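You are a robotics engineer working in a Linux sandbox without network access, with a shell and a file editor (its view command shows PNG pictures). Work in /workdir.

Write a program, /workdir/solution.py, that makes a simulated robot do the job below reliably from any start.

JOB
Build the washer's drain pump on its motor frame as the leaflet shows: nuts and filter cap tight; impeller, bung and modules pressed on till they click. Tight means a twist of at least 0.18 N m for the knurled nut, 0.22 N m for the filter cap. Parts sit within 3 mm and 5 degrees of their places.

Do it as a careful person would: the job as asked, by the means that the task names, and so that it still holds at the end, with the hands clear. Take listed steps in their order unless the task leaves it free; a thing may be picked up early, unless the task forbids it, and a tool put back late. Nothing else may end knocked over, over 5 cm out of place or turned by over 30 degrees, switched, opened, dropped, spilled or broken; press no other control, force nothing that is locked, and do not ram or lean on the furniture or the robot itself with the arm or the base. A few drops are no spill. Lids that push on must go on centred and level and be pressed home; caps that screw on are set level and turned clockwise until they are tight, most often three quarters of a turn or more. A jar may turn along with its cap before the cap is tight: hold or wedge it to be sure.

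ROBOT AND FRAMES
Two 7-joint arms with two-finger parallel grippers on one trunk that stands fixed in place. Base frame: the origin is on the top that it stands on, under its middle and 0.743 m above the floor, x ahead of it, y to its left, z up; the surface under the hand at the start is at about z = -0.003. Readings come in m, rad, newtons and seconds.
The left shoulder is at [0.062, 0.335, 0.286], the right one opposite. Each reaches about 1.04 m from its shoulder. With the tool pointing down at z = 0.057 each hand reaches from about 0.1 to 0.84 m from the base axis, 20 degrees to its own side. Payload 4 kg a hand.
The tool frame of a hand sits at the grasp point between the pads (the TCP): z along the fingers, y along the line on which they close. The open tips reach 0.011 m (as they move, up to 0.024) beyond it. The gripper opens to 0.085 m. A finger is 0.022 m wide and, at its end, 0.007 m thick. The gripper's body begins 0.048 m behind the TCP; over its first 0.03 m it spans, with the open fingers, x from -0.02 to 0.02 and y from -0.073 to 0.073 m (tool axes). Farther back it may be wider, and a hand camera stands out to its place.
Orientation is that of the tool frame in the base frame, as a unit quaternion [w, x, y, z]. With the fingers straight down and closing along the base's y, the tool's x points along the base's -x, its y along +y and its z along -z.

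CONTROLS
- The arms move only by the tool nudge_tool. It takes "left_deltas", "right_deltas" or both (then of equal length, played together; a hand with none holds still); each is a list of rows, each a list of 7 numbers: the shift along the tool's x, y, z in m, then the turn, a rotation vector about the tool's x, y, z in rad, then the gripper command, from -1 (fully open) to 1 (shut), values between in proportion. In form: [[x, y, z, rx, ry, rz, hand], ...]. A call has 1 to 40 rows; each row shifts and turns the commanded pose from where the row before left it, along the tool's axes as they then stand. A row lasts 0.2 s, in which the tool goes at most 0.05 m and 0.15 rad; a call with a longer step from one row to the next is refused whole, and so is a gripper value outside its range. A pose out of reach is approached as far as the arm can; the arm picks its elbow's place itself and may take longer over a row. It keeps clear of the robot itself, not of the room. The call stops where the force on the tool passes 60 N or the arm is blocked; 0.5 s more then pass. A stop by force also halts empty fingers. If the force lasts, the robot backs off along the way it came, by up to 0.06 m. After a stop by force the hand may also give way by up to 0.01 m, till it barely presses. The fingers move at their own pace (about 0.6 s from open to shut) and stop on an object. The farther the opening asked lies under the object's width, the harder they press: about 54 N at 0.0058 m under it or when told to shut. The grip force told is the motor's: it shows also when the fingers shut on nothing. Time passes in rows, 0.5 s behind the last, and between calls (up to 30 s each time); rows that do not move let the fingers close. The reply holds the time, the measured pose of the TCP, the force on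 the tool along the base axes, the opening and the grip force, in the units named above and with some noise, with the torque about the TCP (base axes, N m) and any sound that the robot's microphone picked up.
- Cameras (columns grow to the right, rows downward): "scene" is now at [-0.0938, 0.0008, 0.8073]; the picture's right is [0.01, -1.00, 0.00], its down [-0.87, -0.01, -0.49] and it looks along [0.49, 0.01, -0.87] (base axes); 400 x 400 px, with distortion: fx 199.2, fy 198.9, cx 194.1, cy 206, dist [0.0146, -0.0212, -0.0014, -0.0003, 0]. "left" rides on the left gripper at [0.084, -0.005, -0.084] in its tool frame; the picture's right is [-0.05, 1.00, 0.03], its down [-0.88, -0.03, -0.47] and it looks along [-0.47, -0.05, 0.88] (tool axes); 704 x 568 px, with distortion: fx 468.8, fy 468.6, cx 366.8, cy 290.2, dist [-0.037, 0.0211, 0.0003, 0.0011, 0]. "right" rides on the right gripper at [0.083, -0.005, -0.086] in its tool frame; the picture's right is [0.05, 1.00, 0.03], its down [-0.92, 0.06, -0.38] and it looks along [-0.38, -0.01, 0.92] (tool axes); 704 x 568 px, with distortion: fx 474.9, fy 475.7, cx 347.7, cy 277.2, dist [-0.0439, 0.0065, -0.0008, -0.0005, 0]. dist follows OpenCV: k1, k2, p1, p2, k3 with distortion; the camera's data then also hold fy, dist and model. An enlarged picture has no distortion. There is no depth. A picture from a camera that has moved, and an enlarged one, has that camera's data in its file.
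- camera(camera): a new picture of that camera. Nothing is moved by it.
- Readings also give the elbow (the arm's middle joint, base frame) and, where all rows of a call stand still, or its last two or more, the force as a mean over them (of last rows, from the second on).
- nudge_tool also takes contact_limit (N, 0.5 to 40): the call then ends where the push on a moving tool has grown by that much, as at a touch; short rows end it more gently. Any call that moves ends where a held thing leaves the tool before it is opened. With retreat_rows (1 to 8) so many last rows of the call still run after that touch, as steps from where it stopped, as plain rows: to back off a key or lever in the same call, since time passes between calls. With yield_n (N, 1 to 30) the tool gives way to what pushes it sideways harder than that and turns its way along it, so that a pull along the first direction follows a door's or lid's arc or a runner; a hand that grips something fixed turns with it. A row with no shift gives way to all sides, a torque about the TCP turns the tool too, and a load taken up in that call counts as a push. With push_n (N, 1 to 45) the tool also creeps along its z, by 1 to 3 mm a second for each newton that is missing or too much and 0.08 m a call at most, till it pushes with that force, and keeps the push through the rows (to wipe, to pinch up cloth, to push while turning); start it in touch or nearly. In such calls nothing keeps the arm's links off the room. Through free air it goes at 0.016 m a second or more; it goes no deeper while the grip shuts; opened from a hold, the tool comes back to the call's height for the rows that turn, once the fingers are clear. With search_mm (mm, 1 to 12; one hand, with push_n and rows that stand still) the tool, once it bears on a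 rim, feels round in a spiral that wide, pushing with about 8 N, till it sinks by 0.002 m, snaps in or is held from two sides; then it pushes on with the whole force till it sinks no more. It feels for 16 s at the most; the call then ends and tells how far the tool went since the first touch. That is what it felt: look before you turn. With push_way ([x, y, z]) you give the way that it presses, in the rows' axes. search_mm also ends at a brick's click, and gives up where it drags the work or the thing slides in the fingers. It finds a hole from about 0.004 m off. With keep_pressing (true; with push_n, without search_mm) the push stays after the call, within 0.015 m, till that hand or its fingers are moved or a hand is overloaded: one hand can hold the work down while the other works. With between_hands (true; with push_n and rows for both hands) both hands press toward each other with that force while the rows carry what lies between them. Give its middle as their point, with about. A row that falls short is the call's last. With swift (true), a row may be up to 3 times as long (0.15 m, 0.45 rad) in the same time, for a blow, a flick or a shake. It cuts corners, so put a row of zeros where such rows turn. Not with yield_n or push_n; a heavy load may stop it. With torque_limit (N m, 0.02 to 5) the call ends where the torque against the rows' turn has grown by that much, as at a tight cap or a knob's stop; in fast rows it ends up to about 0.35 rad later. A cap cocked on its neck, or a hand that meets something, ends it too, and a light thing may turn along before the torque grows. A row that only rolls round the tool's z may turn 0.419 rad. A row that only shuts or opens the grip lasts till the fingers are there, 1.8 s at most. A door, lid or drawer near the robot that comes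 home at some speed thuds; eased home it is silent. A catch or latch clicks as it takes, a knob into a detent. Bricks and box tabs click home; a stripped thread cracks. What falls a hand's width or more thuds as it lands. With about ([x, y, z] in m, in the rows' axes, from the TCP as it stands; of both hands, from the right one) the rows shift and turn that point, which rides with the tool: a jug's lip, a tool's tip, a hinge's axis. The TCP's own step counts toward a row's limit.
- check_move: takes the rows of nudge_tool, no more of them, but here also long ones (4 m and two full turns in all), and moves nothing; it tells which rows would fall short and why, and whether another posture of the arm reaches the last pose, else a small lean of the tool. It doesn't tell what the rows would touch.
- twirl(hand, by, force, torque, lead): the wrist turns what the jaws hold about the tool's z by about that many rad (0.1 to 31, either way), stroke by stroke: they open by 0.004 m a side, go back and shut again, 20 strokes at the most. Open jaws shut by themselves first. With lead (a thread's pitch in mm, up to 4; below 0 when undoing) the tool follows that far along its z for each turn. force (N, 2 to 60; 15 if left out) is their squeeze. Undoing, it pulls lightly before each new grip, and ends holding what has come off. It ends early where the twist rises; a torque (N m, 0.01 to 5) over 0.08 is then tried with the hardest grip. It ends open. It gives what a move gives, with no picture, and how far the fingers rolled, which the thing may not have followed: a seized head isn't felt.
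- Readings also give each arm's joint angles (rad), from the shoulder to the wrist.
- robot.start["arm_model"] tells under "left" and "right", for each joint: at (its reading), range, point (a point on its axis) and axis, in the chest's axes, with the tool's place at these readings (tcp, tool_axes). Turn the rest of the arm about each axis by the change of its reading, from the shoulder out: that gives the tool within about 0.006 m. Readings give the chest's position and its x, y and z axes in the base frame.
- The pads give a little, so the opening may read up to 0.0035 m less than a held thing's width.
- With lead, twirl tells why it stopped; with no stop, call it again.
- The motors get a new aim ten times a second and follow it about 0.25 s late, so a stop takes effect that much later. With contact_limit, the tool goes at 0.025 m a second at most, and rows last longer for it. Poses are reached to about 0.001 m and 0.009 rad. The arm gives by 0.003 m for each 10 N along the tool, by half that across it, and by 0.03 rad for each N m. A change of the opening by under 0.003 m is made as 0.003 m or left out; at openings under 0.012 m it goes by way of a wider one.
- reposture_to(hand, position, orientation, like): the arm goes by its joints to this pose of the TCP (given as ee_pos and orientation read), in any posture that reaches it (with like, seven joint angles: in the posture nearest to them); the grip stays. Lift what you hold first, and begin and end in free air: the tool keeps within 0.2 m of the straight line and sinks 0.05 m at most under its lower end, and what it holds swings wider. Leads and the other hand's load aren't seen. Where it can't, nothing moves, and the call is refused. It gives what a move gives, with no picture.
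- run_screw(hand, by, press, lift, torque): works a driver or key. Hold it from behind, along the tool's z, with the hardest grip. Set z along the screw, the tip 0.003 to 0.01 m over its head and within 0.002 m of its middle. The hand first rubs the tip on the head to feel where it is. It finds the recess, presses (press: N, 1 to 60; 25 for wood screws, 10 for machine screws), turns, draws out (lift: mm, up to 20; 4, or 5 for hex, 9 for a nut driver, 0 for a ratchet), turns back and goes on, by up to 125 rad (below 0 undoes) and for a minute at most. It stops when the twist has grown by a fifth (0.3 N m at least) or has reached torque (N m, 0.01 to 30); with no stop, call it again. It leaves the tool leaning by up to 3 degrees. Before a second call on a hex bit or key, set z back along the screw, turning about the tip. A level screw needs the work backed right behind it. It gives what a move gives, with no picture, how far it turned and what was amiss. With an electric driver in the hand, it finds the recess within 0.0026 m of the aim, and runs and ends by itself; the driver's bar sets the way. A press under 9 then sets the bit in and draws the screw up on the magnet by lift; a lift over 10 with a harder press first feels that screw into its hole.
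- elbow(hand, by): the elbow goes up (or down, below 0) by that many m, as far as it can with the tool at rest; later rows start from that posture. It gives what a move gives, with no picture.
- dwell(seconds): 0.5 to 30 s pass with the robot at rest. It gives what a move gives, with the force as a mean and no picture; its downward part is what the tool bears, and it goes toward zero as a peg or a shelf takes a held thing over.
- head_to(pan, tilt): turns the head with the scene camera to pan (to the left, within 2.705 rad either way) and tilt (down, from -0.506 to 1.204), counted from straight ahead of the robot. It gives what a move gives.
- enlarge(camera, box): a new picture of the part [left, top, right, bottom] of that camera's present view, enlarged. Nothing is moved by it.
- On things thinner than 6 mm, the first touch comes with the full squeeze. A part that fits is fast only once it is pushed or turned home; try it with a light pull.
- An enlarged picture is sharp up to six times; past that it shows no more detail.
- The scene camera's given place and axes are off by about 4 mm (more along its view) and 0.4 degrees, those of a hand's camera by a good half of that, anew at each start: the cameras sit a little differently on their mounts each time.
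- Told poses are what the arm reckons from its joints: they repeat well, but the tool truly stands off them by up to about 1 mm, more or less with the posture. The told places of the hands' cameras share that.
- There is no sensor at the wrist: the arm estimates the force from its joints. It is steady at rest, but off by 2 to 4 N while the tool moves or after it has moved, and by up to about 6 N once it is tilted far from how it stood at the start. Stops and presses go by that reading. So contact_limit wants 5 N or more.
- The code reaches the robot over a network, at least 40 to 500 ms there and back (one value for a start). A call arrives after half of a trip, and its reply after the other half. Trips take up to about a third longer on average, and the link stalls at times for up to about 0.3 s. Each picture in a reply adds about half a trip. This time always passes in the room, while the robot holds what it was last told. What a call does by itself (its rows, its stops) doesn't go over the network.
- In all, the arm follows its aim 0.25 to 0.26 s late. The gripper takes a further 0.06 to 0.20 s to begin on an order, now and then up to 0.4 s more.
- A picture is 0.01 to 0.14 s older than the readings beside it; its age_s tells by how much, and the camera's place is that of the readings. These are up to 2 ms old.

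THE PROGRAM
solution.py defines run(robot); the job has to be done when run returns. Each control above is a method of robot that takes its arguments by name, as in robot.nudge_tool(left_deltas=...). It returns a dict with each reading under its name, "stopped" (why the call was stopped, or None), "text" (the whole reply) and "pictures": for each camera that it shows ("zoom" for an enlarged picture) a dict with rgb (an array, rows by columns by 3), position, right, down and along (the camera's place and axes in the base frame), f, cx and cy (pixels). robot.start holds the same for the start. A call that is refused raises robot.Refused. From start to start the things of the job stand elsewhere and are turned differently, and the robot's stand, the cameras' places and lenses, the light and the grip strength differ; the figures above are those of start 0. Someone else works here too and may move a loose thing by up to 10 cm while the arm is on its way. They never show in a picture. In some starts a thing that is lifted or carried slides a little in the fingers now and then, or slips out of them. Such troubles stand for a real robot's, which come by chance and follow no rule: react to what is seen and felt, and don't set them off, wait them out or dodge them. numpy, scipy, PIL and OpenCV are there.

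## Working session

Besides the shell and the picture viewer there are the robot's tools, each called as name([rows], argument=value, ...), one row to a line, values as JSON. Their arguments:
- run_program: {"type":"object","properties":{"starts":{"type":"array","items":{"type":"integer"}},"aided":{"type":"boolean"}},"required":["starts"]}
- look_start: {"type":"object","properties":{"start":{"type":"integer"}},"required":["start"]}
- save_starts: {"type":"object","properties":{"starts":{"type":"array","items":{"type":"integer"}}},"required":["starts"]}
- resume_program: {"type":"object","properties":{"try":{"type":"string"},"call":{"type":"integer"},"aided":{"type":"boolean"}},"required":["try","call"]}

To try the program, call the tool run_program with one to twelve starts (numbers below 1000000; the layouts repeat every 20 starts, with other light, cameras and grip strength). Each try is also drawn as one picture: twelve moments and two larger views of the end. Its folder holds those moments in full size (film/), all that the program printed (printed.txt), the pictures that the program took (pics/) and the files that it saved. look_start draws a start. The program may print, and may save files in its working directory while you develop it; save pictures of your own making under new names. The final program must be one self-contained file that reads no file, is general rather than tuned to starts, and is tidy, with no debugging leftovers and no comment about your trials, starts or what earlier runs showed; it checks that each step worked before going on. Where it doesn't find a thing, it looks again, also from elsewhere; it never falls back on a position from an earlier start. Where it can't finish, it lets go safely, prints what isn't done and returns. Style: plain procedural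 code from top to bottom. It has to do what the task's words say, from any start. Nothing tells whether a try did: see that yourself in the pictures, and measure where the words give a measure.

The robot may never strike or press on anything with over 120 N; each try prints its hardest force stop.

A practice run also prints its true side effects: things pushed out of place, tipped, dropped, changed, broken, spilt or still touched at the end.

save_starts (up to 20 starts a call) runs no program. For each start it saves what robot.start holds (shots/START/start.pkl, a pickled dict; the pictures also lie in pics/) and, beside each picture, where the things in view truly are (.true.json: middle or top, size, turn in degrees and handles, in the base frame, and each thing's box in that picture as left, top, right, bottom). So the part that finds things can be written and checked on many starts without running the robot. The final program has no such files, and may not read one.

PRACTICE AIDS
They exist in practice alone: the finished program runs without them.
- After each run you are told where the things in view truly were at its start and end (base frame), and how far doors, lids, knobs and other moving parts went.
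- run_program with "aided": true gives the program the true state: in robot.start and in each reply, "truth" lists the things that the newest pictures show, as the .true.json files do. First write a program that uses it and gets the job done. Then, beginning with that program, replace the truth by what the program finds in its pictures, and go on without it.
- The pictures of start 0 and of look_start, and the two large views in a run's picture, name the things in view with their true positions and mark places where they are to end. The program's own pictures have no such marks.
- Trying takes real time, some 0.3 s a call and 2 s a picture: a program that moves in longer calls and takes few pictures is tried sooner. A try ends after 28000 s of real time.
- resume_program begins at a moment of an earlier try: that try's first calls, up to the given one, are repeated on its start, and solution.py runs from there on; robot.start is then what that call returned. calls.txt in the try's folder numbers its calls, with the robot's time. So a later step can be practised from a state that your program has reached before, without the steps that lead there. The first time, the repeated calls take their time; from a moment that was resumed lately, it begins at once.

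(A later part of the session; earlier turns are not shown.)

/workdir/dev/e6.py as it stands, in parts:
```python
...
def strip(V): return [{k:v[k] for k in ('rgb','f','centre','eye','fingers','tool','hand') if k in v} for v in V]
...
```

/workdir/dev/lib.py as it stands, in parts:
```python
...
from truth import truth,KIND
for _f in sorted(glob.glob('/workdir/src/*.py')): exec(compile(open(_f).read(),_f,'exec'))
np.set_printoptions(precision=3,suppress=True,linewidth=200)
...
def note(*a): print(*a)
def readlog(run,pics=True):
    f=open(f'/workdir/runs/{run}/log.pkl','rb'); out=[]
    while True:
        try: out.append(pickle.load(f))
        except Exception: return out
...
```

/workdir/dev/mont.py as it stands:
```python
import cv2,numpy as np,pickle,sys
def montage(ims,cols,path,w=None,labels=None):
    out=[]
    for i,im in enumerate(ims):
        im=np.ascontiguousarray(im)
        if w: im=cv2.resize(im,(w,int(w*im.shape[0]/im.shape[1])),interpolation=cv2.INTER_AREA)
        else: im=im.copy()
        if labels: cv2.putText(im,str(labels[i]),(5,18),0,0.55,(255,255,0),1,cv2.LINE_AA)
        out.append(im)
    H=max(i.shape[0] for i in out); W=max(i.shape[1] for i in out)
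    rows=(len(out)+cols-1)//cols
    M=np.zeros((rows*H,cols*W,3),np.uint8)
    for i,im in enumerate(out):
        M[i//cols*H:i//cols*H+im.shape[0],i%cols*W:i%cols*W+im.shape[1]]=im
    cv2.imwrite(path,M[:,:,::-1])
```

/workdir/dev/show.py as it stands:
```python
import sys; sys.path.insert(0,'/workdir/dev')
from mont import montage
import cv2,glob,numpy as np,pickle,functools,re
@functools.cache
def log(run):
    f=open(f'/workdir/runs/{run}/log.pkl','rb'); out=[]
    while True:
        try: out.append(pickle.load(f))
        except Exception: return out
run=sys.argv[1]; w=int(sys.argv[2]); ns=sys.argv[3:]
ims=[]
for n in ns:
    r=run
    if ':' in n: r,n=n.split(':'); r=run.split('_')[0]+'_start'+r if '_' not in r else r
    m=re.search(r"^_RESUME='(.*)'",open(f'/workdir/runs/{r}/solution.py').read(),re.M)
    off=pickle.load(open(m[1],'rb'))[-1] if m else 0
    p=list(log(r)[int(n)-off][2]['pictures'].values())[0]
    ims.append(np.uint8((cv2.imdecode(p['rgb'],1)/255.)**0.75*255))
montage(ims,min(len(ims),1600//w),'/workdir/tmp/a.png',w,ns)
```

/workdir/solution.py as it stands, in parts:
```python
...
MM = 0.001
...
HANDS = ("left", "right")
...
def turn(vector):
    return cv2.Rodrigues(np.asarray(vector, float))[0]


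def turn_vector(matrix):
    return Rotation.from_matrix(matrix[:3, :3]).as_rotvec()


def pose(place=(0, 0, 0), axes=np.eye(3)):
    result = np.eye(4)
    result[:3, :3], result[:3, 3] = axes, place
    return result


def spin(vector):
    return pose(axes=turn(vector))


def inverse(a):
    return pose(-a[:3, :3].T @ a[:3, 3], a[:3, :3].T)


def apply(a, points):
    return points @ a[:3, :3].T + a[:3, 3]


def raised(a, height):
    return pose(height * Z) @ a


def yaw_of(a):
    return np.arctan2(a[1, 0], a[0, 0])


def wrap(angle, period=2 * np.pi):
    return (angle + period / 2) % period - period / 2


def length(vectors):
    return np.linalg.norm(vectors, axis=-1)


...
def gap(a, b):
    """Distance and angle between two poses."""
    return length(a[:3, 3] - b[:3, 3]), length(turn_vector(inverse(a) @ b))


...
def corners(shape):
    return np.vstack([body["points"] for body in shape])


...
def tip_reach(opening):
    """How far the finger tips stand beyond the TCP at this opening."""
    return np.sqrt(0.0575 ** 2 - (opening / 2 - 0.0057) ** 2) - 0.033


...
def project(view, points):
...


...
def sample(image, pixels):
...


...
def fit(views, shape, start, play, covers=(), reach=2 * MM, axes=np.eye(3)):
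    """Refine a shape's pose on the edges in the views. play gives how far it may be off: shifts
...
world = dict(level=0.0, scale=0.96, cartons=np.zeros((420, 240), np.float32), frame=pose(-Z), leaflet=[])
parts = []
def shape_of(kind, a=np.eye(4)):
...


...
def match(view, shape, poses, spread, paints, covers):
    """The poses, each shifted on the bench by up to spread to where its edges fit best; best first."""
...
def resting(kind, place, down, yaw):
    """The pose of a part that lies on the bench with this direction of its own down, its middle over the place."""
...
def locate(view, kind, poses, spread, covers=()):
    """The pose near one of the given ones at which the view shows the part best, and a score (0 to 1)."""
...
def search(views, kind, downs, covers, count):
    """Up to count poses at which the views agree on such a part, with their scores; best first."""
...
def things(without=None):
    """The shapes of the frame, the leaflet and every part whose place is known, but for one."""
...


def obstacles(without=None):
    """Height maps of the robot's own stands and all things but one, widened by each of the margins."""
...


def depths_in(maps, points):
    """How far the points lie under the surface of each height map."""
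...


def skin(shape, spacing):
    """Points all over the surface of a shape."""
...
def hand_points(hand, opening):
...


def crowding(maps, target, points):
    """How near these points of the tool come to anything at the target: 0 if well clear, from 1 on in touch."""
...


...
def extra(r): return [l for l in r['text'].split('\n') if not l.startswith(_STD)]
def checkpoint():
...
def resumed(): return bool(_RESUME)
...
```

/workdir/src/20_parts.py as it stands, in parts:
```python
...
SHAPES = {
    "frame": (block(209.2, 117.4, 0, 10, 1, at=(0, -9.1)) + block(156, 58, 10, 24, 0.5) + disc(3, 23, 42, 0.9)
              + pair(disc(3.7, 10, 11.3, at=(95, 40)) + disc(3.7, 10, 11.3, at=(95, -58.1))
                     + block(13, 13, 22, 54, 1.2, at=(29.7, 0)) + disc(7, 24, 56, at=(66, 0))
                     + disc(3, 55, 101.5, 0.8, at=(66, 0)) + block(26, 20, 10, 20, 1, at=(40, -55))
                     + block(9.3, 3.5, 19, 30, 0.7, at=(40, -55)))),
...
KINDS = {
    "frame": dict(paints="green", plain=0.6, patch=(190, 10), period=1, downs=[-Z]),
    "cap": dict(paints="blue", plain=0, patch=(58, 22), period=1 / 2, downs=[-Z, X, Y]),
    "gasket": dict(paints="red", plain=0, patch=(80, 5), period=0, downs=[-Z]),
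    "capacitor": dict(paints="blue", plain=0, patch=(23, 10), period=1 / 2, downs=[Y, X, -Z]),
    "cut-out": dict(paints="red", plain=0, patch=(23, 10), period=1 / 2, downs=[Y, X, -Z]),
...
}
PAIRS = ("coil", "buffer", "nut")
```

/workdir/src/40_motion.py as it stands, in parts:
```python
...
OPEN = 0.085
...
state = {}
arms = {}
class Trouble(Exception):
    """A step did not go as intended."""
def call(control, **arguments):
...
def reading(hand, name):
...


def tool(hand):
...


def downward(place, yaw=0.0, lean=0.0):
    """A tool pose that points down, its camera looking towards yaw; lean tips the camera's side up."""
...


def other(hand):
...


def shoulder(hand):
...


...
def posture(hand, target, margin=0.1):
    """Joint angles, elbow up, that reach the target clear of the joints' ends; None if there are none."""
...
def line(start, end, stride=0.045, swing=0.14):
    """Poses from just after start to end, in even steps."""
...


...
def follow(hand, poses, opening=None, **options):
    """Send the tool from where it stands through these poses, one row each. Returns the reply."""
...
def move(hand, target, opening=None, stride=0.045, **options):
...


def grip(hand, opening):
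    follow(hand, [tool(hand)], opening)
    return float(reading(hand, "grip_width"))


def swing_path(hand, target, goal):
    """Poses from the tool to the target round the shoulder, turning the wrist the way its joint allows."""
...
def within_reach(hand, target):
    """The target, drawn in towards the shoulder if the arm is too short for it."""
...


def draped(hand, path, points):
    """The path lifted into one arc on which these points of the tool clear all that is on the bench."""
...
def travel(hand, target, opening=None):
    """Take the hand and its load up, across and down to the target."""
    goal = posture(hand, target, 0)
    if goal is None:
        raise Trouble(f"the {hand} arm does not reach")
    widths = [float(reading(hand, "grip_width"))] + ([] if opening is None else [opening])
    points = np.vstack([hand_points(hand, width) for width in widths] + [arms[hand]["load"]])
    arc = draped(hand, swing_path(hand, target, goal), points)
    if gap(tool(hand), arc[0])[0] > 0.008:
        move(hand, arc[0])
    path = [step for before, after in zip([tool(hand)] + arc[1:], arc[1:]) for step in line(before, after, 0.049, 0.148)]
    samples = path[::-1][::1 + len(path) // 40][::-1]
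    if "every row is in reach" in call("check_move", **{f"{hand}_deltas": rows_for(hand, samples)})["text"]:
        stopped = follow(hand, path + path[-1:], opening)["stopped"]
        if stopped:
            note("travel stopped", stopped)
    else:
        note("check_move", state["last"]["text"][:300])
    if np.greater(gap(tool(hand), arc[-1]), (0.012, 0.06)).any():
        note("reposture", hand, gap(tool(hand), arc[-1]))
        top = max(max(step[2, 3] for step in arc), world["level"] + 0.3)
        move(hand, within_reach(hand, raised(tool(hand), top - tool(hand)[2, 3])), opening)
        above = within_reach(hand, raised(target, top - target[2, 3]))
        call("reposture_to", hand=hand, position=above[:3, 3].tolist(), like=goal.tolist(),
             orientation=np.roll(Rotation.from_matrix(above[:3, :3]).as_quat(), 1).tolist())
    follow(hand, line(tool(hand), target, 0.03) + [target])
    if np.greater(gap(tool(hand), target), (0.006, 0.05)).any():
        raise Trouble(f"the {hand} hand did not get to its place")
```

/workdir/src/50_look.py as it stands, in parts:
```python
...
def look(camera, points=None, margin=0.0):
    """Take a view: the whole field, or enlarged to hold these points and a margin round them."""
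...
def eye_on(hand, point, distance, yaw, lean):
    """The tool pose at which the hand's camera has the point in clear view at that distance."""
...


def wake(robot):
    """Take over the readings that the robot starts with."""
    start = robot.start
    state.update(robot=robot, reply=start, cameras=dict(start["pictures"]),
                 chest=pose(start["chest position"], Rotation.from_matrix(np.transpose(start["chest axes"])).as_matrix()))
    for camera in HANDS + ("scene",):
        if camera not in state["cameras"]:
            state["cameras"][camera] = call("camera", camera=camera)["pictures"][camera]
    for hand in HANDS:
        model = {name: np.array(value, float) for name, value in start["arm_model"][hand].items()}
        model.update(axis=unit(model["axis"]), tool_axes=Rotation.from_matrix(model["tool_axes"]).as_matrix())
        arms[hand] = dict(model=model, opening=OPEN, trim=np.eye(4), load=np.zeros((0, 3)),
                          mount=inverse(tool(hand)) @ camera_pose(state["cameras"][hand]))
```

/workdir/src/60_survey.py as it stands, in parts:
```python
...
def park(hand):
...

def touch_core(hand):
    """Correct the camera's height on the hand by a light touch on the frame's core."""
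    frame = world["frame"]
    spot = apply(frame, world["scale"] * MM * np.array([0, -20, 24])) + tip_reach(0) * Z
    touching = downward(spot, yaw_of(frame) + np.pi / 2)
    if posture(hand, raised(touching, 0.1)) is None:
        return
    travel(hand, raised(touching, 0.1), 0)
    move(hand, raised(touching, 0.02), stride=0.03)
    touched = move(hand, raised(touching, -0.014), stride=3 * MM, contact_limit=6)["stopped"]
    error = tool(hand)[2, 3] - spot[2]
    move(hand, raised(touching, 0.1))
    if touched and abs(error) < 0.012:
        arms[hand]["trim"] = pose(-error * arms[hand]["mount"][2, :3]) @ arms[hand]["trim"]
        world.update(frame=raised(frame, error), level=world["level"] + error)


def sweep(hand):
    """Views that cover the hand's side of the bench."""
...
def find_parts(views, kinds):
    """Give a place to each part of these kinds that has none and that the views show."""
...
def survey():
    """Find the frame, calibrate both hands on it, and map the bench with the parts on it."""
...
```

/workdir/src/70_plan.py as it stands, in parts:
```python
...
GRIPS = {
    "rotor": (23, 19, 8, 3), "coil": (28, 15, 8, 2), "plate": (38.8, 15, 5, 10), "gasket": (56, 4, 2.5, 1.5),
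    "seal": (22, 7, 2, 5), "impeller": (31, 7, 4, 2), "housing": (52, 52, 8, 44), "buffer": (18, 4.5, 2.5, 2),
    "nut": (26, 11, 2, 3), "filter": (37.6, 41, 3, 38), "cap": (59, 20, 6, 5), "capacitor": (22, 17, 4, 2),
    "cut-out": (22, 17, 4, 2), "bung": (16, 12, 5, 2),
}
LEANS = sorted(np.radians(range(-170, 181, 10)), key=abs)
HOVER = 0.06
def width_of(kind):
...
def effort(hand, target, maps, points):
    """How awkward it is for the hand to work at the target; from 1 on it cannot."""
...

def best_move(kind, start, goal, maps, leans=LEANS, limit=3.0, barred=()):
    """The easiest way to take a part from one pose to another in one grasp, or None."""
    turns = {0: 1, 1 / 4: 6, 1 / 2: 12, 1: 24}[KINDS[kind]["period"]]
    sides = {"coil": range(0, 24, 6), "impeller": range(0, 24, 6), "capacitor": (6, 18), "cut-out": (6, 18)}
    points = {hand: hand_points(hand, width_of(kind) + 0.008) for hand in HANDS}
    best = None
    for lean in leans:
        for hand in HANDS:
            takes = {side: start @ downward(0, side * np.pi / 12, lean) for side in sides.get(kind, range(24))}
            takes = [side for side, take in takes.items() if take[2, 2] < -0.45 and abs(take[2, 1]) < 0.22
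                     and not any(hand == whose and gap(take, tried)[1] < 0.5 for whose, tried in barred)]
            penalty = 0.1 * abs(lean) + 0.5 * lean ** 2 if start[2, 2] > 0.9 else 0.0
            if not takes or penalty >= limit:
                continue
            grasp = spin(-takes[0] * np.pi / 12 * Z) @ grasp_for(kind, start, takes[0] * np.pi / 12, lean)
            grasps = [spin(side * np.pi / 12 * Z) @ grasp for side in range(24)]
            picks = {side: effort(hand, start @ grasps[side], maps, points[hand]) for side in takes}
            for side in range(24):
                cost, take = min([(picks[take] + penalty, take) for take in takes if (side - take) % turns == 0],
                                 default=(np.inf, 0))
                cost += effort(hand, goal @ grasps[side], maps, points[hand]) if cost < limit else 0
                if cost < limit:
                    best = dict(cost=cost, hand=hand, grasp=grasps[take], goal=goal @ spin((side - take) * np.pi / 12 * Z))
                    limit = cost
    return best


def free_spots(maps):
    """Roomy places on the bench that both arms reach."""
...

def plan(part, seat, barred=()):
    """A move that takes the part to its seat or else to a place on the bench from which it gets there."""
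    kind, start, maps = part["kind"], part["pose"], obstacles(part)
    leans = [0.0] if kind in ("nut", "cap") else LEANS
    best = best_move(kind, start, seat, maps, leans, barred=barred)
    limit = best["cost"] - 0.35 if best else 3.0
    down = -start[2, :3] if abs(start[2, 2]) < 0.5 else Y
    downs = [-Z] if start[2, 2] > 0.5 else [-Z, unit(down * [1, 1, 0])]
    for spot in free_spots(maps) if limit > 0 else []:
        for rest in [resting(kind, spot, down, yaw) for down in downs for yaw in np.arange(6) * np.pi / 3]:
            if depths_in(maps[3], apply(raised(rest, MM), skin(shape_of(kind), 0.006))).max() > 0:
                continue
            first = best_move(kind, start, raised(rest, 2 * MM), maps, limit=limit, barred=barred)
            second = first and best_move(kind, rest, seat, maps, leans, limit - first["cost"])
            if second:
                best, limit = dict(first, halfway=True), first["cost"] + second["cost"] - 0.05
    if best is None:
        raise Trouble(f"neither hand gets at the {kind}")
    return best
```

```bash
cd /workdir; cut -c1-200 runs/016_start0/notes.txt ; python dev/show.py 016_start0 400 $(grep -E "\] pic" runs/016_start0/notes.txt | sed 's/\[\([0-9]*\) .*/\1/')
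```

```text
[213 324s] sight gasket left score 0.99 [-0.12  0.4   0.15] [0.05 0.09 0.56]
[221 335s] pic over 0.0505 0.0 [-0.2  1.6 -1.6]
[222 335s] in hand 0.35 [ 2.16 -0.01 -0.02] [-0.01 -0.08 -0.35]
[222 335s] in hand 0.68 [-2.31  0.4   4.32] [ 4.36 -7.74  1.46]
[223 335s] frame 0.78 [ 0.59 -0.07  0.47] [-0.13  0.04 -0.01]
[224 337s] [ 0.39 -0.18 14.71]
[225 338s] [-0.41 -0.28 14.91]
[227 340s] pic down 0.0505 0.8 [-2.   1.1  2.5]
[229 342s] pic open 0.0676 0.1 [ 0.7  2.1 -2.1]
[231 344s] pic slid 0.0673 0.0 [-2.2  4.8 -0.9]
[233 346s] pic zfit gasket [-1.56 -0.05 63.96] [1.16 0.88 0.87] 0.96
[241 361s] sight seal right score 0.91 [-0.56  0.5   0.56] [-0.1  -0.02 -0.07]
[249 373s] pic over 0.0201 11.0 [ 0.1 -0.6 -1. ]
[250 373s] in hand 0.85 [-0.17  0.05 -0.  ] [ 0.   -0.03 -0.42]
[250 373s] in hand 0.89 [-0.86  0.17  0.86] [ 0.33 -0.56 -0.26]
[251 373s] frame 0.66 [-0.8   0.17 -0.83] [-0.12 -0.02 -0.08]
[252 375s] [-0.14 -0.07 17.34]
[253 376s] [ 0.06 -0.17 16.44]
[254 377s] held [ 0.36  0.43 86.34] [ 0.3 -0.4  2.8] 0.0201 11.5 []
[255 379s] held [ 0.46  0.53 84.54] [0.9 0.4 5.8] 0.0201 11.9 []
[256 380s] held [ 0.26  0.33 81.94] [1.  1.2 6.4] 0.0211 15.5 []
[257 381s] held [ 0.46  0.23 80.44] [1.4 0.3 9.9] 0.0211 15.6 []
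[258 383s] held [-0.14  0.03 78.14] [ 1.2 -1.  12.6] 0.0211 16.4 []
[259 384s] held [-0.04  0.13 73.24] [-0.2 -0.1  9.4] 0.0211 16.1 []
[260 385s] held [-0.14  0.23 73.04] [-0.8  0.8 10. ] 0.0211 15.9 []
[263 388s] pic zfit seal [-0.25  0.49 73.98] [-0.45  0.06  0.13] 0.98
[269 395s] 16 [-0.59  0.17 90.26] [ 0.8 -1.   0.8] []
[270 396s] 14 [ 0.42  0.15 89.65] [ 0.9 -0.8  1.2] []
[271 398s] 12 [-0.01 -0.53 86.62] [ 1.4 -0.7  1.7] []
[272 399s] 10 [-0.1   0.38 85.2 ] [ 1.2 -0.8  0.1] []
[273 400s] 8 [ 0.18  0.05 84.39] [ 0.6 -0.8  2.9] []
[274 401s] 6 [-0.03  0.4  84.39] [-0.2 -1.6  7.8] []
[275 403s] 4 [-0.86  0.46 80.44] [ 0.2 -2.7 10.7] []
[276 404s] 2 [-0.57  0.15 77.1 ] [-0.9 -1.6 10.2] []
[277 405s] 0 [-0.43  0.28 76.08] [ 0.9 -0.9 11.8] []
[278 407s] -2 [-0.45  0.38 76.08] [-0.2 -1.8 17. ] []
[279 408s] -4 [-0.55  0.48 76.08] [-2.7 -2.1 26.6] []
[280 409s] -6 [-0.48  0.42 76.08] [-5.2 -4.7 38.1] []
[281 409s] pic pressed 0.0093 0.3 [-5.2 -4.7 38.1]
[283 411s] pic zfit seal [ 0.04  0.21 75.07] [4.38 2.75 0.1 ] 0.85
```

View /workdir/tmp/a.png

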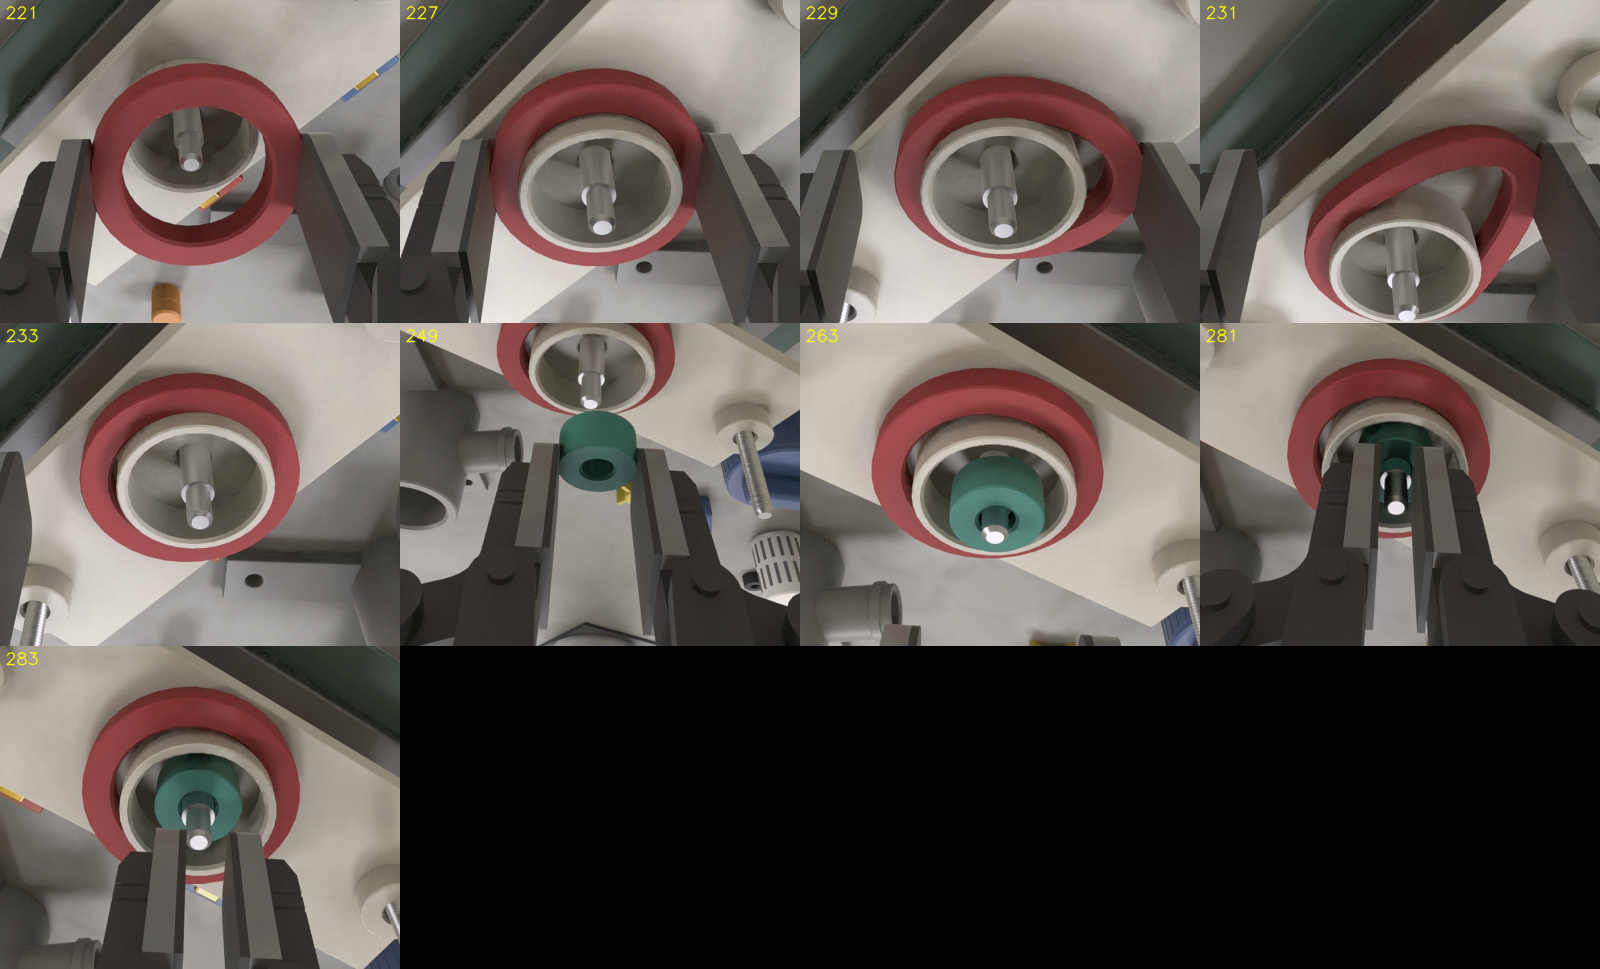

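```bash
cd /workdir && cat > src/80_work.py <<'E'
# ---------------------------------------------------------------- keeping track of a part

def sight(hand, part, spread=0.008):
    """Look at a part from where the hand is and refine its pose. Returns whether it is there."""
    kind, expected = part["kind"], part["pose"]
    view = look(hand, corners(shape_of(kind, expected)), spread + 0.006)
    where, score = locate(view, kind, [expected], spread, things(part))
    note("sight", kind, hand, "%.2f" % score, (where[:3, 3] - expected[:3, 3]) / MM, np.degrees(turn_vector(where @ inverse(expected))))
    if score > 0.42:
        part["pose"] = where
    return score > 0.42


def lose(part, place, what):
    part.update(pose=None, last=place, slot_known=False)
    raise Trouble(f"the {part['kind']} {what}")


def visit(point, yaws, leans, distances):
    """Bring a camera to where it has the point in clear view. Returns its hand, or None if neither gets there."""
    maps = obstacles()
    for hand in sorted(HANDS, key=lambda hand: length(point - shoulder(hand))):
        points = hand_points(hand, OPEN)
        for option in [eye_on(hand, point, distance, yaw, lean) for yaw in yaws for distance in distances for lean in leans]:
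            ray = np.linspace(point, apply(option, arms[hand]["mount"][:3, 3]), 100)[8:]
            if (depths_in(maps[0], ray).max() < 0 and crowding(maps, option, points) < 0.05
                    and posture(hand, option) is not None):
                park(other(hand))
                travel(hand, option, OPEN)
                return hand
    return None


def find_again(part):
    """Look for a part round where it was last, then all over the bench."""
    views = []
    for yaw in (0.5 * np.pi, -0.5 * np.pi, np.pi):
        hand = visit(part["last"] + 0.03 * Z, yaw + np.array([0, 0.5, -0.5]), (0.3, 0.1, -0.2), (0.34, 0.28))
        views += [look(hand)] if hand else []
        if len(views) > 1 and hand:
            find_parts(views, [part["kind"]])
        if part["pose"] is not None:
            return
    for hand in HANDS:
        park(other(hand))
        views += sweep(hand)
    find_parts(views, [part["kind"]])
    if part["pose"] is None:
        raise Trouble(f"the {part['kind']} was not found")


def slot_contrast(part, way):
    """How much darker the middle of a module's end is than its sides; None if no camera gets to see that end."""
    end = part["pose"] @ way
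    facing = np.arctan2(-end[1, 2], -end[0, 2])
    hand = visit(end[:3, 3], facing + np.array([0, 0.4, -0.4, 0.7, -0.7]), (-0.3, 0), (0.2, 0.3))
    if hand is None:
        return None
    if not sight(hand, part):
        lose(part, end[:3, 3], "is not where it was")
    end = part["pose"] @ way
    view = look(hand, corners(shape_of(part["kind"], end)), 0.006)
    spots = np.arange(-8, 9)[:, None] * X + np.arange(-1, 2)[:, None, None] * Y
    light = sample(view["tones"][..., 0], project(view, apply(end, world["scale"] * MM * spots))).mean(0)
    note("pic slot", light[[0, 1, -2, -1]].mean() - light[5:-5].mean())
    return light[[0, 1, -2, -1]].mean() - light[5:-5].mean()


def find_slot(part):
    """See at which end of a lying module its slot is, and turn its pose to match."""
    flip = pose(26 * MM * world["scale"] * Z, turn(np.pi * np.round(part["pose"][2, :3])))
    contrasts = [slot_contrast(part, way) for way in (np.eye(4), flip)]
    part["slot_known"] = contrasts != [None, None]
    here, there = (0.1 if contrast is None else contrast for contrast in contrasts)
    if there > here:
        part["pose"] = part["pose"] @ flip


# ---------------------------------------------------------------- holding a part

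SQUEEZES = {"gasket": 4.5 * MM, "seal": 4 * MM, "buffer": 2.5 * MM}
SLIP = [3 * MM, MM, 3 * MM, 0.03, 0.15, 0.03]


def take(part, hand, grasp):
    """Grip a part and lift it. Notes in the arm's hold how it sits in the fingers."""
    kind = part["kind"]
    park(other(hand))
    travel(hand, raised(part["pose"] @ grasp, HOVER), width_of(kind) + 0.008)
    if not sight(hand, part):
        lose(part, part["pose"][:3, 3], "is not where it was")
    target = part["pose"] @ grasp
    move(hand, raised(target, HOVER - 0.005))
    if move(hand, target, stride=0.005, contact_limit=8)["stopped"] and tool(hand)[2, 3] - target[2, 3] > 0.002:
        note("blocked at", (tool(hand)[:3, 3] - target[:3, 3]) / MM)
        move(hand, raised(target, HOVER))
        part["barred"].append((hand, target))
        raise Trouble(f"the fingers met something on the way to the {kind}")
    width = grip(hand, width_of(kind) - SQUEEZES.get(kind, 0.01))
    view = look(hand, corners(shape_of(kind, part["pose"])), 0.008)
    where, support = fit([view], shape_of(kind), part["pose"], [2 * MM, 2 * MM, 0.1 * MM, 0.01, 0.01, 0.05], things(part))
    note("gripped %.1f of %.1f, %.0f N, %.2f" % (width / MM, width_of(kind) / MM, reading(hand, "grip_force"), support), (inverse(target) @ tool(hand))[:3, 3] / MM)
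    if support < 0.3 or not -0.006 < width - width_of(kind) < 0.002:
        grip(hand, width_of(kind) + 0.008)
        move(hand, raised(target, HOVER), stride=0.02)
        raise Trouble(f"the {kind} is not between the fingers")
    looks, support = fit([view], shape_of(kind), where, SLIP, things(part), axes=view["tool"][:3, :3])
    hold = dict(part=part, pose=inverse(view["tool"]) @ where, looks=inverse(view["tool"]) @ looks, support=support, width=width)
    arms[hand]["hold"], part["pose"] = hold, None
    move(hand, raised(tool(hand), 0.03), stride=0.015)
    check_hold(hand)


def check_hold(hand):
    """See how the part now sits in the fingers. Returns its pose in the tool's frame."""
    hold = arms[hand]["hold"]
    kind = hold["part"]["kind"]
    shape = shape_of(kind)
    view = look(hand, corners(shape_of(kind, tool(hand) @ hold["pose"])), 0.012)
    before, axes = view["tool"] @ hold["looks"], view["tool"][:3, :3]
    where, support = fit([view], shape, before, SLIP, axes=axes)
    if support < 0.85 * hold["support"]:
        tips = view["tool"] @ pose((tip_reach(hold["width"]) - 0.004) * Z)
        guesses = [raised(tips @ spin(tilt * Y) @ inverse(tips) @ before, -sunk)
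                   for tilt in (0, -0.2, 0.2, -0.4, 0.4) for sunk in (0, 0.003, 0.006, 0.01, -0.003)]
        where, support = max((fit([view], shape, guess, SLIP, axes=axes) for guess in guesses), key=lambda entry: entry[1])
    slip = inverse(view["tool"]) @ where @ inverse(hold["looks"])
    note("hold %.2f/%.2f" % (support, hold["support"]), (inverse(view["tool"]) @ where - hold["looks"])[:3, 3] / MM, np.degrees(turn_vector(slip)), "w %.1f" % (reading(hand, "grip_width") / MM))
    if support < 0.5 * hold["support"] or reading(hand, "grip_width") < hold["width"] - 0.005:
        release(hand, None)
        lose(hold["part"], np.r_[tool(hand)[:2, 3], world["level"]], "slipped out of the fingers")
    if gap(where, before)[0] > 0.6 * MM or length(where[:3, 2] - before[:3, 2]) > 0.025:
        hold.update(pose=slip @ hold["pose"], looks=slip @ hold["looks"])
    return hold["pose"]


def release(hand, where, rise=HOVER):
    """Open the fingers and draw them up and away from the part, which stays at that pose."""
    part = arms[hand]["hold"]["part"]
    grip(hand, width_of(part["kind"]) + (0.022 if part["kind"] == "gasket" else 0.008))
    arms[hand]["hold"], part["pose"] = None, where
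    start = tool(hand)
    follow(hand, line(start, raised(start, 0.02), 0.004) + line(raised(start, 0.02), within_reach(hand, raised(start, rise))))


def upright(hand, held, goal, period):
    """The tool's pose that brings the held part to the goal with the least turn that its symmetry allows."""
    twist = yaw_of(inverse(goal) @ tool(hand) @ held)
    return goal @ spin((twist - (wrap(twist, 2 * np.pi * period) if period else 0)) * Z) @ inverse(held)


def set_down(hand, goal):
    """Put the held part on the bench."""
    hold = arms[hand]["hold"]
    travel(hand, raised(goal @ inverse(hold["pose"]), 0.025))
    move(hand, raised(goal @ inverse(check_hold(hand)), 0.015))
    move(hand, raised(tool(hand), -0.018), stride=0.003, contact_limit=6)
    release(hand, goal)


def let_go(hand):
    """Put down on a free spot whatever the hand still holds."""
    if not arms[hand]["hold"]:
        return
    held, maps, kind = check_hold(hand), obstacles(), arms[hand]["hold"]["part"]["kind"]
    points = hand_points(hand, width_of(kind) + 0.008)
    rests = [resting(kind, spot, down, yaw) for spot in free_spots(maps)
             for down in KINDS[kind]["downs"][:1] + [-KINDS[kind]["downs"][0]] * (kind in MODULES) for yaw in np.arange(12) * np.pi / 6]
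    set_down(hand, min(rests, key=lambda rest: effort(hand, rest @ inverse(held), maps, points) + 9 * (not is_free(kind, rest, maps))))


# ---------------------------------------------------------------- fitting a part

def frame_seen(hand):
    """The frame's pose as this hand's camera has it in the arm's present posture."""
    covers = things()[len(SHAPES["frame"]):]
    if arms[hand]["hold"]:
        covers += shape_of(arms[hand]["hold"]["part"]["kind"], tool(hand) @ arms[hand]["hold"]["pose"])
    frame = arms[hand]["frame"]
    where, support = fit([look(hand)], shape_of("frame"), frame, [0.7 * MM, 0.7 * MM, 0.1 * MM, 0.001, 0.001, 0.003], covers)
    note("frame %.2f" % support, (where[:3, 3] - frame[:3, 3]) / MM)
    return where if support > 0.4 else frame


def push(hand, force, **options):
    """Press straight down. Returns whether a click was heard."""
    reply = follow(hand, [tool(hand)] * 8, push_n=force, push_way=(-tool(hand)[2, :3]).tolist(), **options)
    note("push", force, options, reading(hand, "wrist_force"), extra(reply))
    return clicked(reply)


def clicked(reply):
    return any(sound in str(reply.get("heard")) for sound in ("snap", "click"))


def insert(hand, goal, depth):
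    """Lower the held part by that depth onto its pins, and leave it at the goal."""
    hold = arms[hand]["hold"]
    kind = hold["part"]["kind"]
    travel(hand, raised(goal @ inverse(hold["pose"]), depth + 0.016))
    for _ in range(3):
        held = check_hold(hand)
        seat = frame_seen(hand) @ inverse(world["frame"]) @ goal
        target = upright(hand, held, seat, KINDS[kind]["period"])
        if gap(tool(hand), target)[1] > 0.3:
            raise Trouble(f"the {kind} has turned in the fingers")
        for height in (0.008, 0.003):
            follow(hand, line(tool(hand), raised(target, depth + height)) + [raised(target, depth + height)])
        beyond, force = {"gasket": (0, 8), "seal": (0.003, 20), "buffer": (0.002, 12)}.get(kind, (0.003, 8))
        home = clicked(move(hand, raised(target, -beyond), stride=0.003, contact_limit=force))
        note("lowered", (tool(hand)[:3, 3] - target[:3, 3]) / MM, reading(hand, "wrist_force"), state["reply"]["stopped"] is not None, state["reply"].get("heard"))
        slack = 0.6 * depth if kind in CLICKS + ("seal",) else 2.5 * MM if kind in THREADS else 1.8 * MM
        if tool(hand)[2, 3] - target[2, 3] > slack:
            home = push(hand, 12, search_mm=3)
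            note("searched", (tool(hand)[:3, 3] - target[:3, 3]) / MM)
        if tool(hand)[2, 3] - target[2, 3] < slack:
            home = home or kind not in CLICKS or any(push(hand, force) for force in (18, 32, 45))
            note("end", (tool(hand)[:3, 3] - target[:3, 3]) / MM)
        if home:
            return release(hand, target @ held)
        move(hand, raised(tool(hand), target[2, 3] + depth + 0.014 - tool(hand)[2, 3]), stride=0.008)
    raise Trouble(f"the {kind} does not go on")


def stand_over(part, height, opening):
    """Bring an upright hand over a part that is on its pins. Returns it and its pose with the tips at that height."""
    maps, place = obstacles(part), apply(part["pose"], height * Z) + tip_reach(opening) * Z
    options = []
    for hand in HANDS:
        points = hand_points(hand, opening + 0.008)
        for target in [downward(place, yaw) for yaw in np.arange(24) * np.pi / 12]:
            options.append((effort(hand, raised(target, 0.004), maps, points) + np.dot(gap(tool(hand), target), (0.3, 0.005)), hand, target))
    _, hand, target = min(options, key=lambda option: option[0])
    park(other(hand))
    travel(hand, raised(target, 0.04), min(opening + 0.03, OPEN))
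    return hand, target


def press_home(part, seat):
    """Push the gasket or the seal down to its seat with the finger tips."""
    height, opening, force = {"gasket": (8, 42, 6), "seal": (11, 9.5, 30)}[part["kind"]]
    height, opening = np.array([height, opening]) * MM * world["scale"]
    part["pose"] = seat
    hand, target = stand_over(part, height, opening)
    shift = frame_seen(hand) @ inverse(world["frame"])
    target, part["pose"] = shift @ target, shift @ seat
    for above in (0.03, 0.024):
        follow(hand, [raised(target, above)] * 3, opening)
    move(hand, raised(target, -force * MM / 3), stride=0.002, contact_limit=force)
    note("pressed", (tool(hand)[:3, 3] - target[:3, 3]) / MM, reading(hand, "wrist_force"), state["reply"].get("heard"))
    if tool(hand)[2, 3] - target[2, 3] > 1.5 * MM:
        push(hand, 1.5 * force, search_mm=2)
        note("searched", (tool(hand)[:3, 3] - target[:3, 3]) / MM)
    move(hand, raised(target, 0.025), stride=0.005)
    move(hand, raised(target, HOVER), 0.06)
    return hand


def screw_tight(part):
    """Turn a nut or the cap, which rests on its thread, until it is tight."""
    kind = part["kind"]
    pitch, torque = THREADS[kind]
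    hand, target = stand_over(part, (GRIPS[kind][1] - GRIPS[kind][2]) * MM * world["scale"], width_of(kind))
    place = apply(frame_seen(hand) @ inverse(world["frame"]), part["seat"][:3, 3])
    target[:2, 3] = place[:2]
    follow(hand, [raised(target, 0.03)] * 3, width_of(kind) + 0.008)
    if move(hand, target, stride=0.004, contact_limit=8)["stopped"]:
        note("blocked over thread")
    for _ in range(6):
        reply = call("twirl", hand=hand, by=25, force=30, torque=torque, lead=pitch)
        note("twirl", (tool(hand)[:3, 3] - target[:3, 3]) / MM, extra(reply))
        if reply["stopped"]:
            break
    move(hand, raised(tool(hand), HOVER), width_of(kind) + 0.012, stride=0.015)
    return hand


def is_seated(hand, part):
    """Whether the hand's camera shows the part in its seat."""
    part["pose"] = expected = frame_seen(hand) @ inverse(world["frame"]) @ part["seat"]
    seated = sight(hand, part, 0.003) and gap(part["pose"], expected)[0] < 2.6 * MM
    part["pose"] = part["seat"]
    return seated


def fit_part(part):
    """Take a part from wherever it lies, fit it, and check that it sits."""
    kind, seat = part["kind"], part["seat"]
    if part["pose"] is None:
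        find_again(part)
    for _ in range(4):
        if kind in MODULES and not part["slot_known"] and abs(part["pose"][2, 2]) < 0.5:
            find_slot(part)
        step = plan(part, raised(seat, part["short"]), part["barred"])
        hand = step["hand"]
        note("== plan", kind, hand, "%.2f" % step["cost"], "lean %.0f" % np.degrees(np.arcsin((part["pose"] @ step["grasp"])[2, 0])), "halfway" * ("halfway" in step))
        take(part, hand, step["grasp"])
        part["barred"] = []
        if "halfway" not in step:
            break
        set_down(hand, step["goal"])
    else:
        raise Trouble(f"no grasp takes the {kind} to its seat")
    insert(hand, step["goal"], part["depth"] - part["short"])
    if kind in THREADS:
        hand = screw_tight(part)
    elif kind == "seal" or kind == "gasket" and not is_seated(hand, part):
        hand = press_home(part, seat)
    if not is_seated(hand, part):
        note("!!!! NOT SEATED", kind)


# The leaflet's steps. Per part, in mm on the frame: its seat, the height at which it meets its
# pins, and the height at which the fingers leave it.
STEPS = [
    ("rotor", (0, 0, 24), 42, 24),
    ("coil", (29.7, 0, 24), 54, 24), ("coil", (-29.7, 0, 24), 54, 24),
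    ("plate", (0, 0, 56), 101.5, 56),
    ("gasket", (0, 0, 64), 80, 64), ("seal", (0, 0, 64), 88, 74),
    ("impeller", (0, 0, 78), 88, 78),
    ("housing", (0, 0, 72), 101.5, 72),
    ("buffer", (66, 0, 78), 101.5, 78), ("buffer", (-66, 0, 78), 101.5, 78),
    ("nut", (66, 0, 87), 101.5, 92), ("nut", (-66, 0, 87), 101.5, 92),
    ("filter", (0, 0, 100.3), 134, 100.3),
    ("cap", (0, 0, 121), 146, 128),
    ("capacitor", (40, -55, 20), 30, 20), ("cut-out", (-40, -55, 20), 30, 20), ("bung", (0, -45, 91.4), 101.5, 91.4),
]


def run(robot):
    wake(robot)
    if not resumed():
        parts[:] = [dict(kind=step[0], pose=None, last=0.4 * X, barred=[], slot_known=False, fitted=False) for step in STEPS]
        survey()
    for part, (kind, place, entry, left_at) in zip(parts, STEPS):
        if part["fitted"]:
            continue
        checkpoint()
        size = world["scale"] * MM
        part.update(seat=world["frame"] @ pose(size * np.array(place)), depth=size * (entry - place[2]), short=size * (left_at - place[2]))
        for attempt in range(5):
            try:
                for hand in HANDS:
                    let_go(hand)
                fit_part(part)
                part["fitted"] = True
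                break
            except Trouble as trouble:
                note("!!!! TROUBLE", trouble)
        else:
            print("not done:", kind)
            break
    for hand in HANDS:
        park(hand)
E
python - <<'E'
import re
def sub(f,a,b,n=1):
    s=open('/workdir/src/'+f).read(); assert a in s,(f,a); open('/workdir/src/'+f,'w').write(s.replace(a,b))
sub('20_parts.py','PAIRS = ("coil", "buffer", "nut")','''MODULES = ("capacitor", "cut-out")
CLICKS = MODULES + ("impeller", "bung")
THREADS = {"nut": (1.0, 0.33), "cap": (3.0, 0.38)}''')
sub('50_look.py','load=np.zeros((0, 3))','hold=None')
sub('40_motion.py','''    points = np.vstack([hand_points(hand, width) for width in widths] + [arms[hand]["load"]])
    arc = draped(hand, swing_path(hand, target, goal), points)
    if gap(tool(hand), arc[0])[0] > 0.008:
        move(hand, arc[0])
''','''    points, hold = [hand_points(hand, width) for width in widths], arms[hand]["hold"]
    if hold:
        points.append(apply(hold["pose"], skin(shape_of(hold["part"]["kind"]), 0.008)) + 0.005 * Z)
    arc = draped(hand, swing_path(hand, target, goal), np.vstack(points))
    if gap(tool(hand), arc[0])[0] > 0.008:
        cruise(hand, line(tool(hand), arc[0]))
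''')
sub('40_motion.py','''        stopped = follow(hand, path + path[-1:], opening)["stopped"]
        if stopped:
            note("travel stopped", stopped)
''','''        cruise(hand, path + path[-1:], opening)
''')
sub('40_motion.py','    follow(hand, line(tool(hand), target, 0.03) + [target])','    cruise(hand, line(tool(hand), target, 0.03) + [target])')
sub('40_motion.py','def grip(hand','''def cruise(hand, poses, opening=None):
    """Follow poses on which nothing should stop the hand."""
    stopped = follow(hand, poses, opening)["stopped"]
    if stopped:
        raise Trouble(stopped)


def grip(hand''')
sub('60_survey.py','''        touch_core(hand)
''','''        touch_core(hand)
        arms[hand]["frame"] = world["frame"]
''')
sub('70_plan.py','''            if depths_in(maps[3], apply(raised(rest, MM), skin(shape_of(kind), 0.006))).max() > 0:
                continue
            first = best_move(kind, start, raised(rest, 2 * MM), maps, limit=limit, barred=barred)
            second = first and best_move(kind, rest, seat, maps, leans, limit - first["cost"])''','''            first = is_free(kind, rest, maps) and best_move(kind, start, rest, maps, limit, barred)
            second = first and best_move(kind, rest, seat, maps, limit - first["cost"])''')
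sub('70_plan.py','''    leans = [0.0] if kind in ("nut", "cap") else LEANS
    best = best_move(kind, start, seat, maps, leans, barred=barred)''','''    best = best_move(kind, start, seat, maps, 3.0, barred)''')
sub('70_plan.py','leans=LEANS, limit=3.0, barred=()','limit, barred=()')
sub('70_plan.py','for lean in leans:','for lean in LEANS:')
sub('70_plan.py','def plan(','''def is_free(kind, rest, maps):
    return depths_in(maps[3], apply(raised(rest, MM), skin(shape_of(kind), 0.006))).max() < 0


def plan(''')
E
cat > dev/ed.py <<'E'
def sub(f,a,b):
    import glob
    f=glob.glob('/workdir/src/'+f+'*')[0]; s=open(f).read(); assert s.count(a)>=1,(f,a); open(f,'w').write(s.replace(a,b))
def setfn(f,name,new):
    import glob,re
    f=glob.glob('/workdir/src/'+f+'*')[0]; s=open(f).read(); a=s.index('def '+name+'('); m=re.search(r'\n\n\n',s[a:]); b=a+m.start() if m else len(s)
    open(f,'w').write(s[:a]+new.strip('\n')+s[b:] if new else s[:a]+s[b+3:])
E
./mk; python - <<'E'
exec(open('/workdir/dev/lib.py').read())
L=readlog('013_start0'); print({k:v for k,v in L[274][2].items() if not k.startswith(('left','right','text','chest','head p'))})
E
python -m pyflakes solution.py 2>&1 | head
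```

```text
{'stopped': None, 'time_s': 421.1, 'heard': 'snap', 'pictures': {}}
python3.13: No module named pyflakes
```

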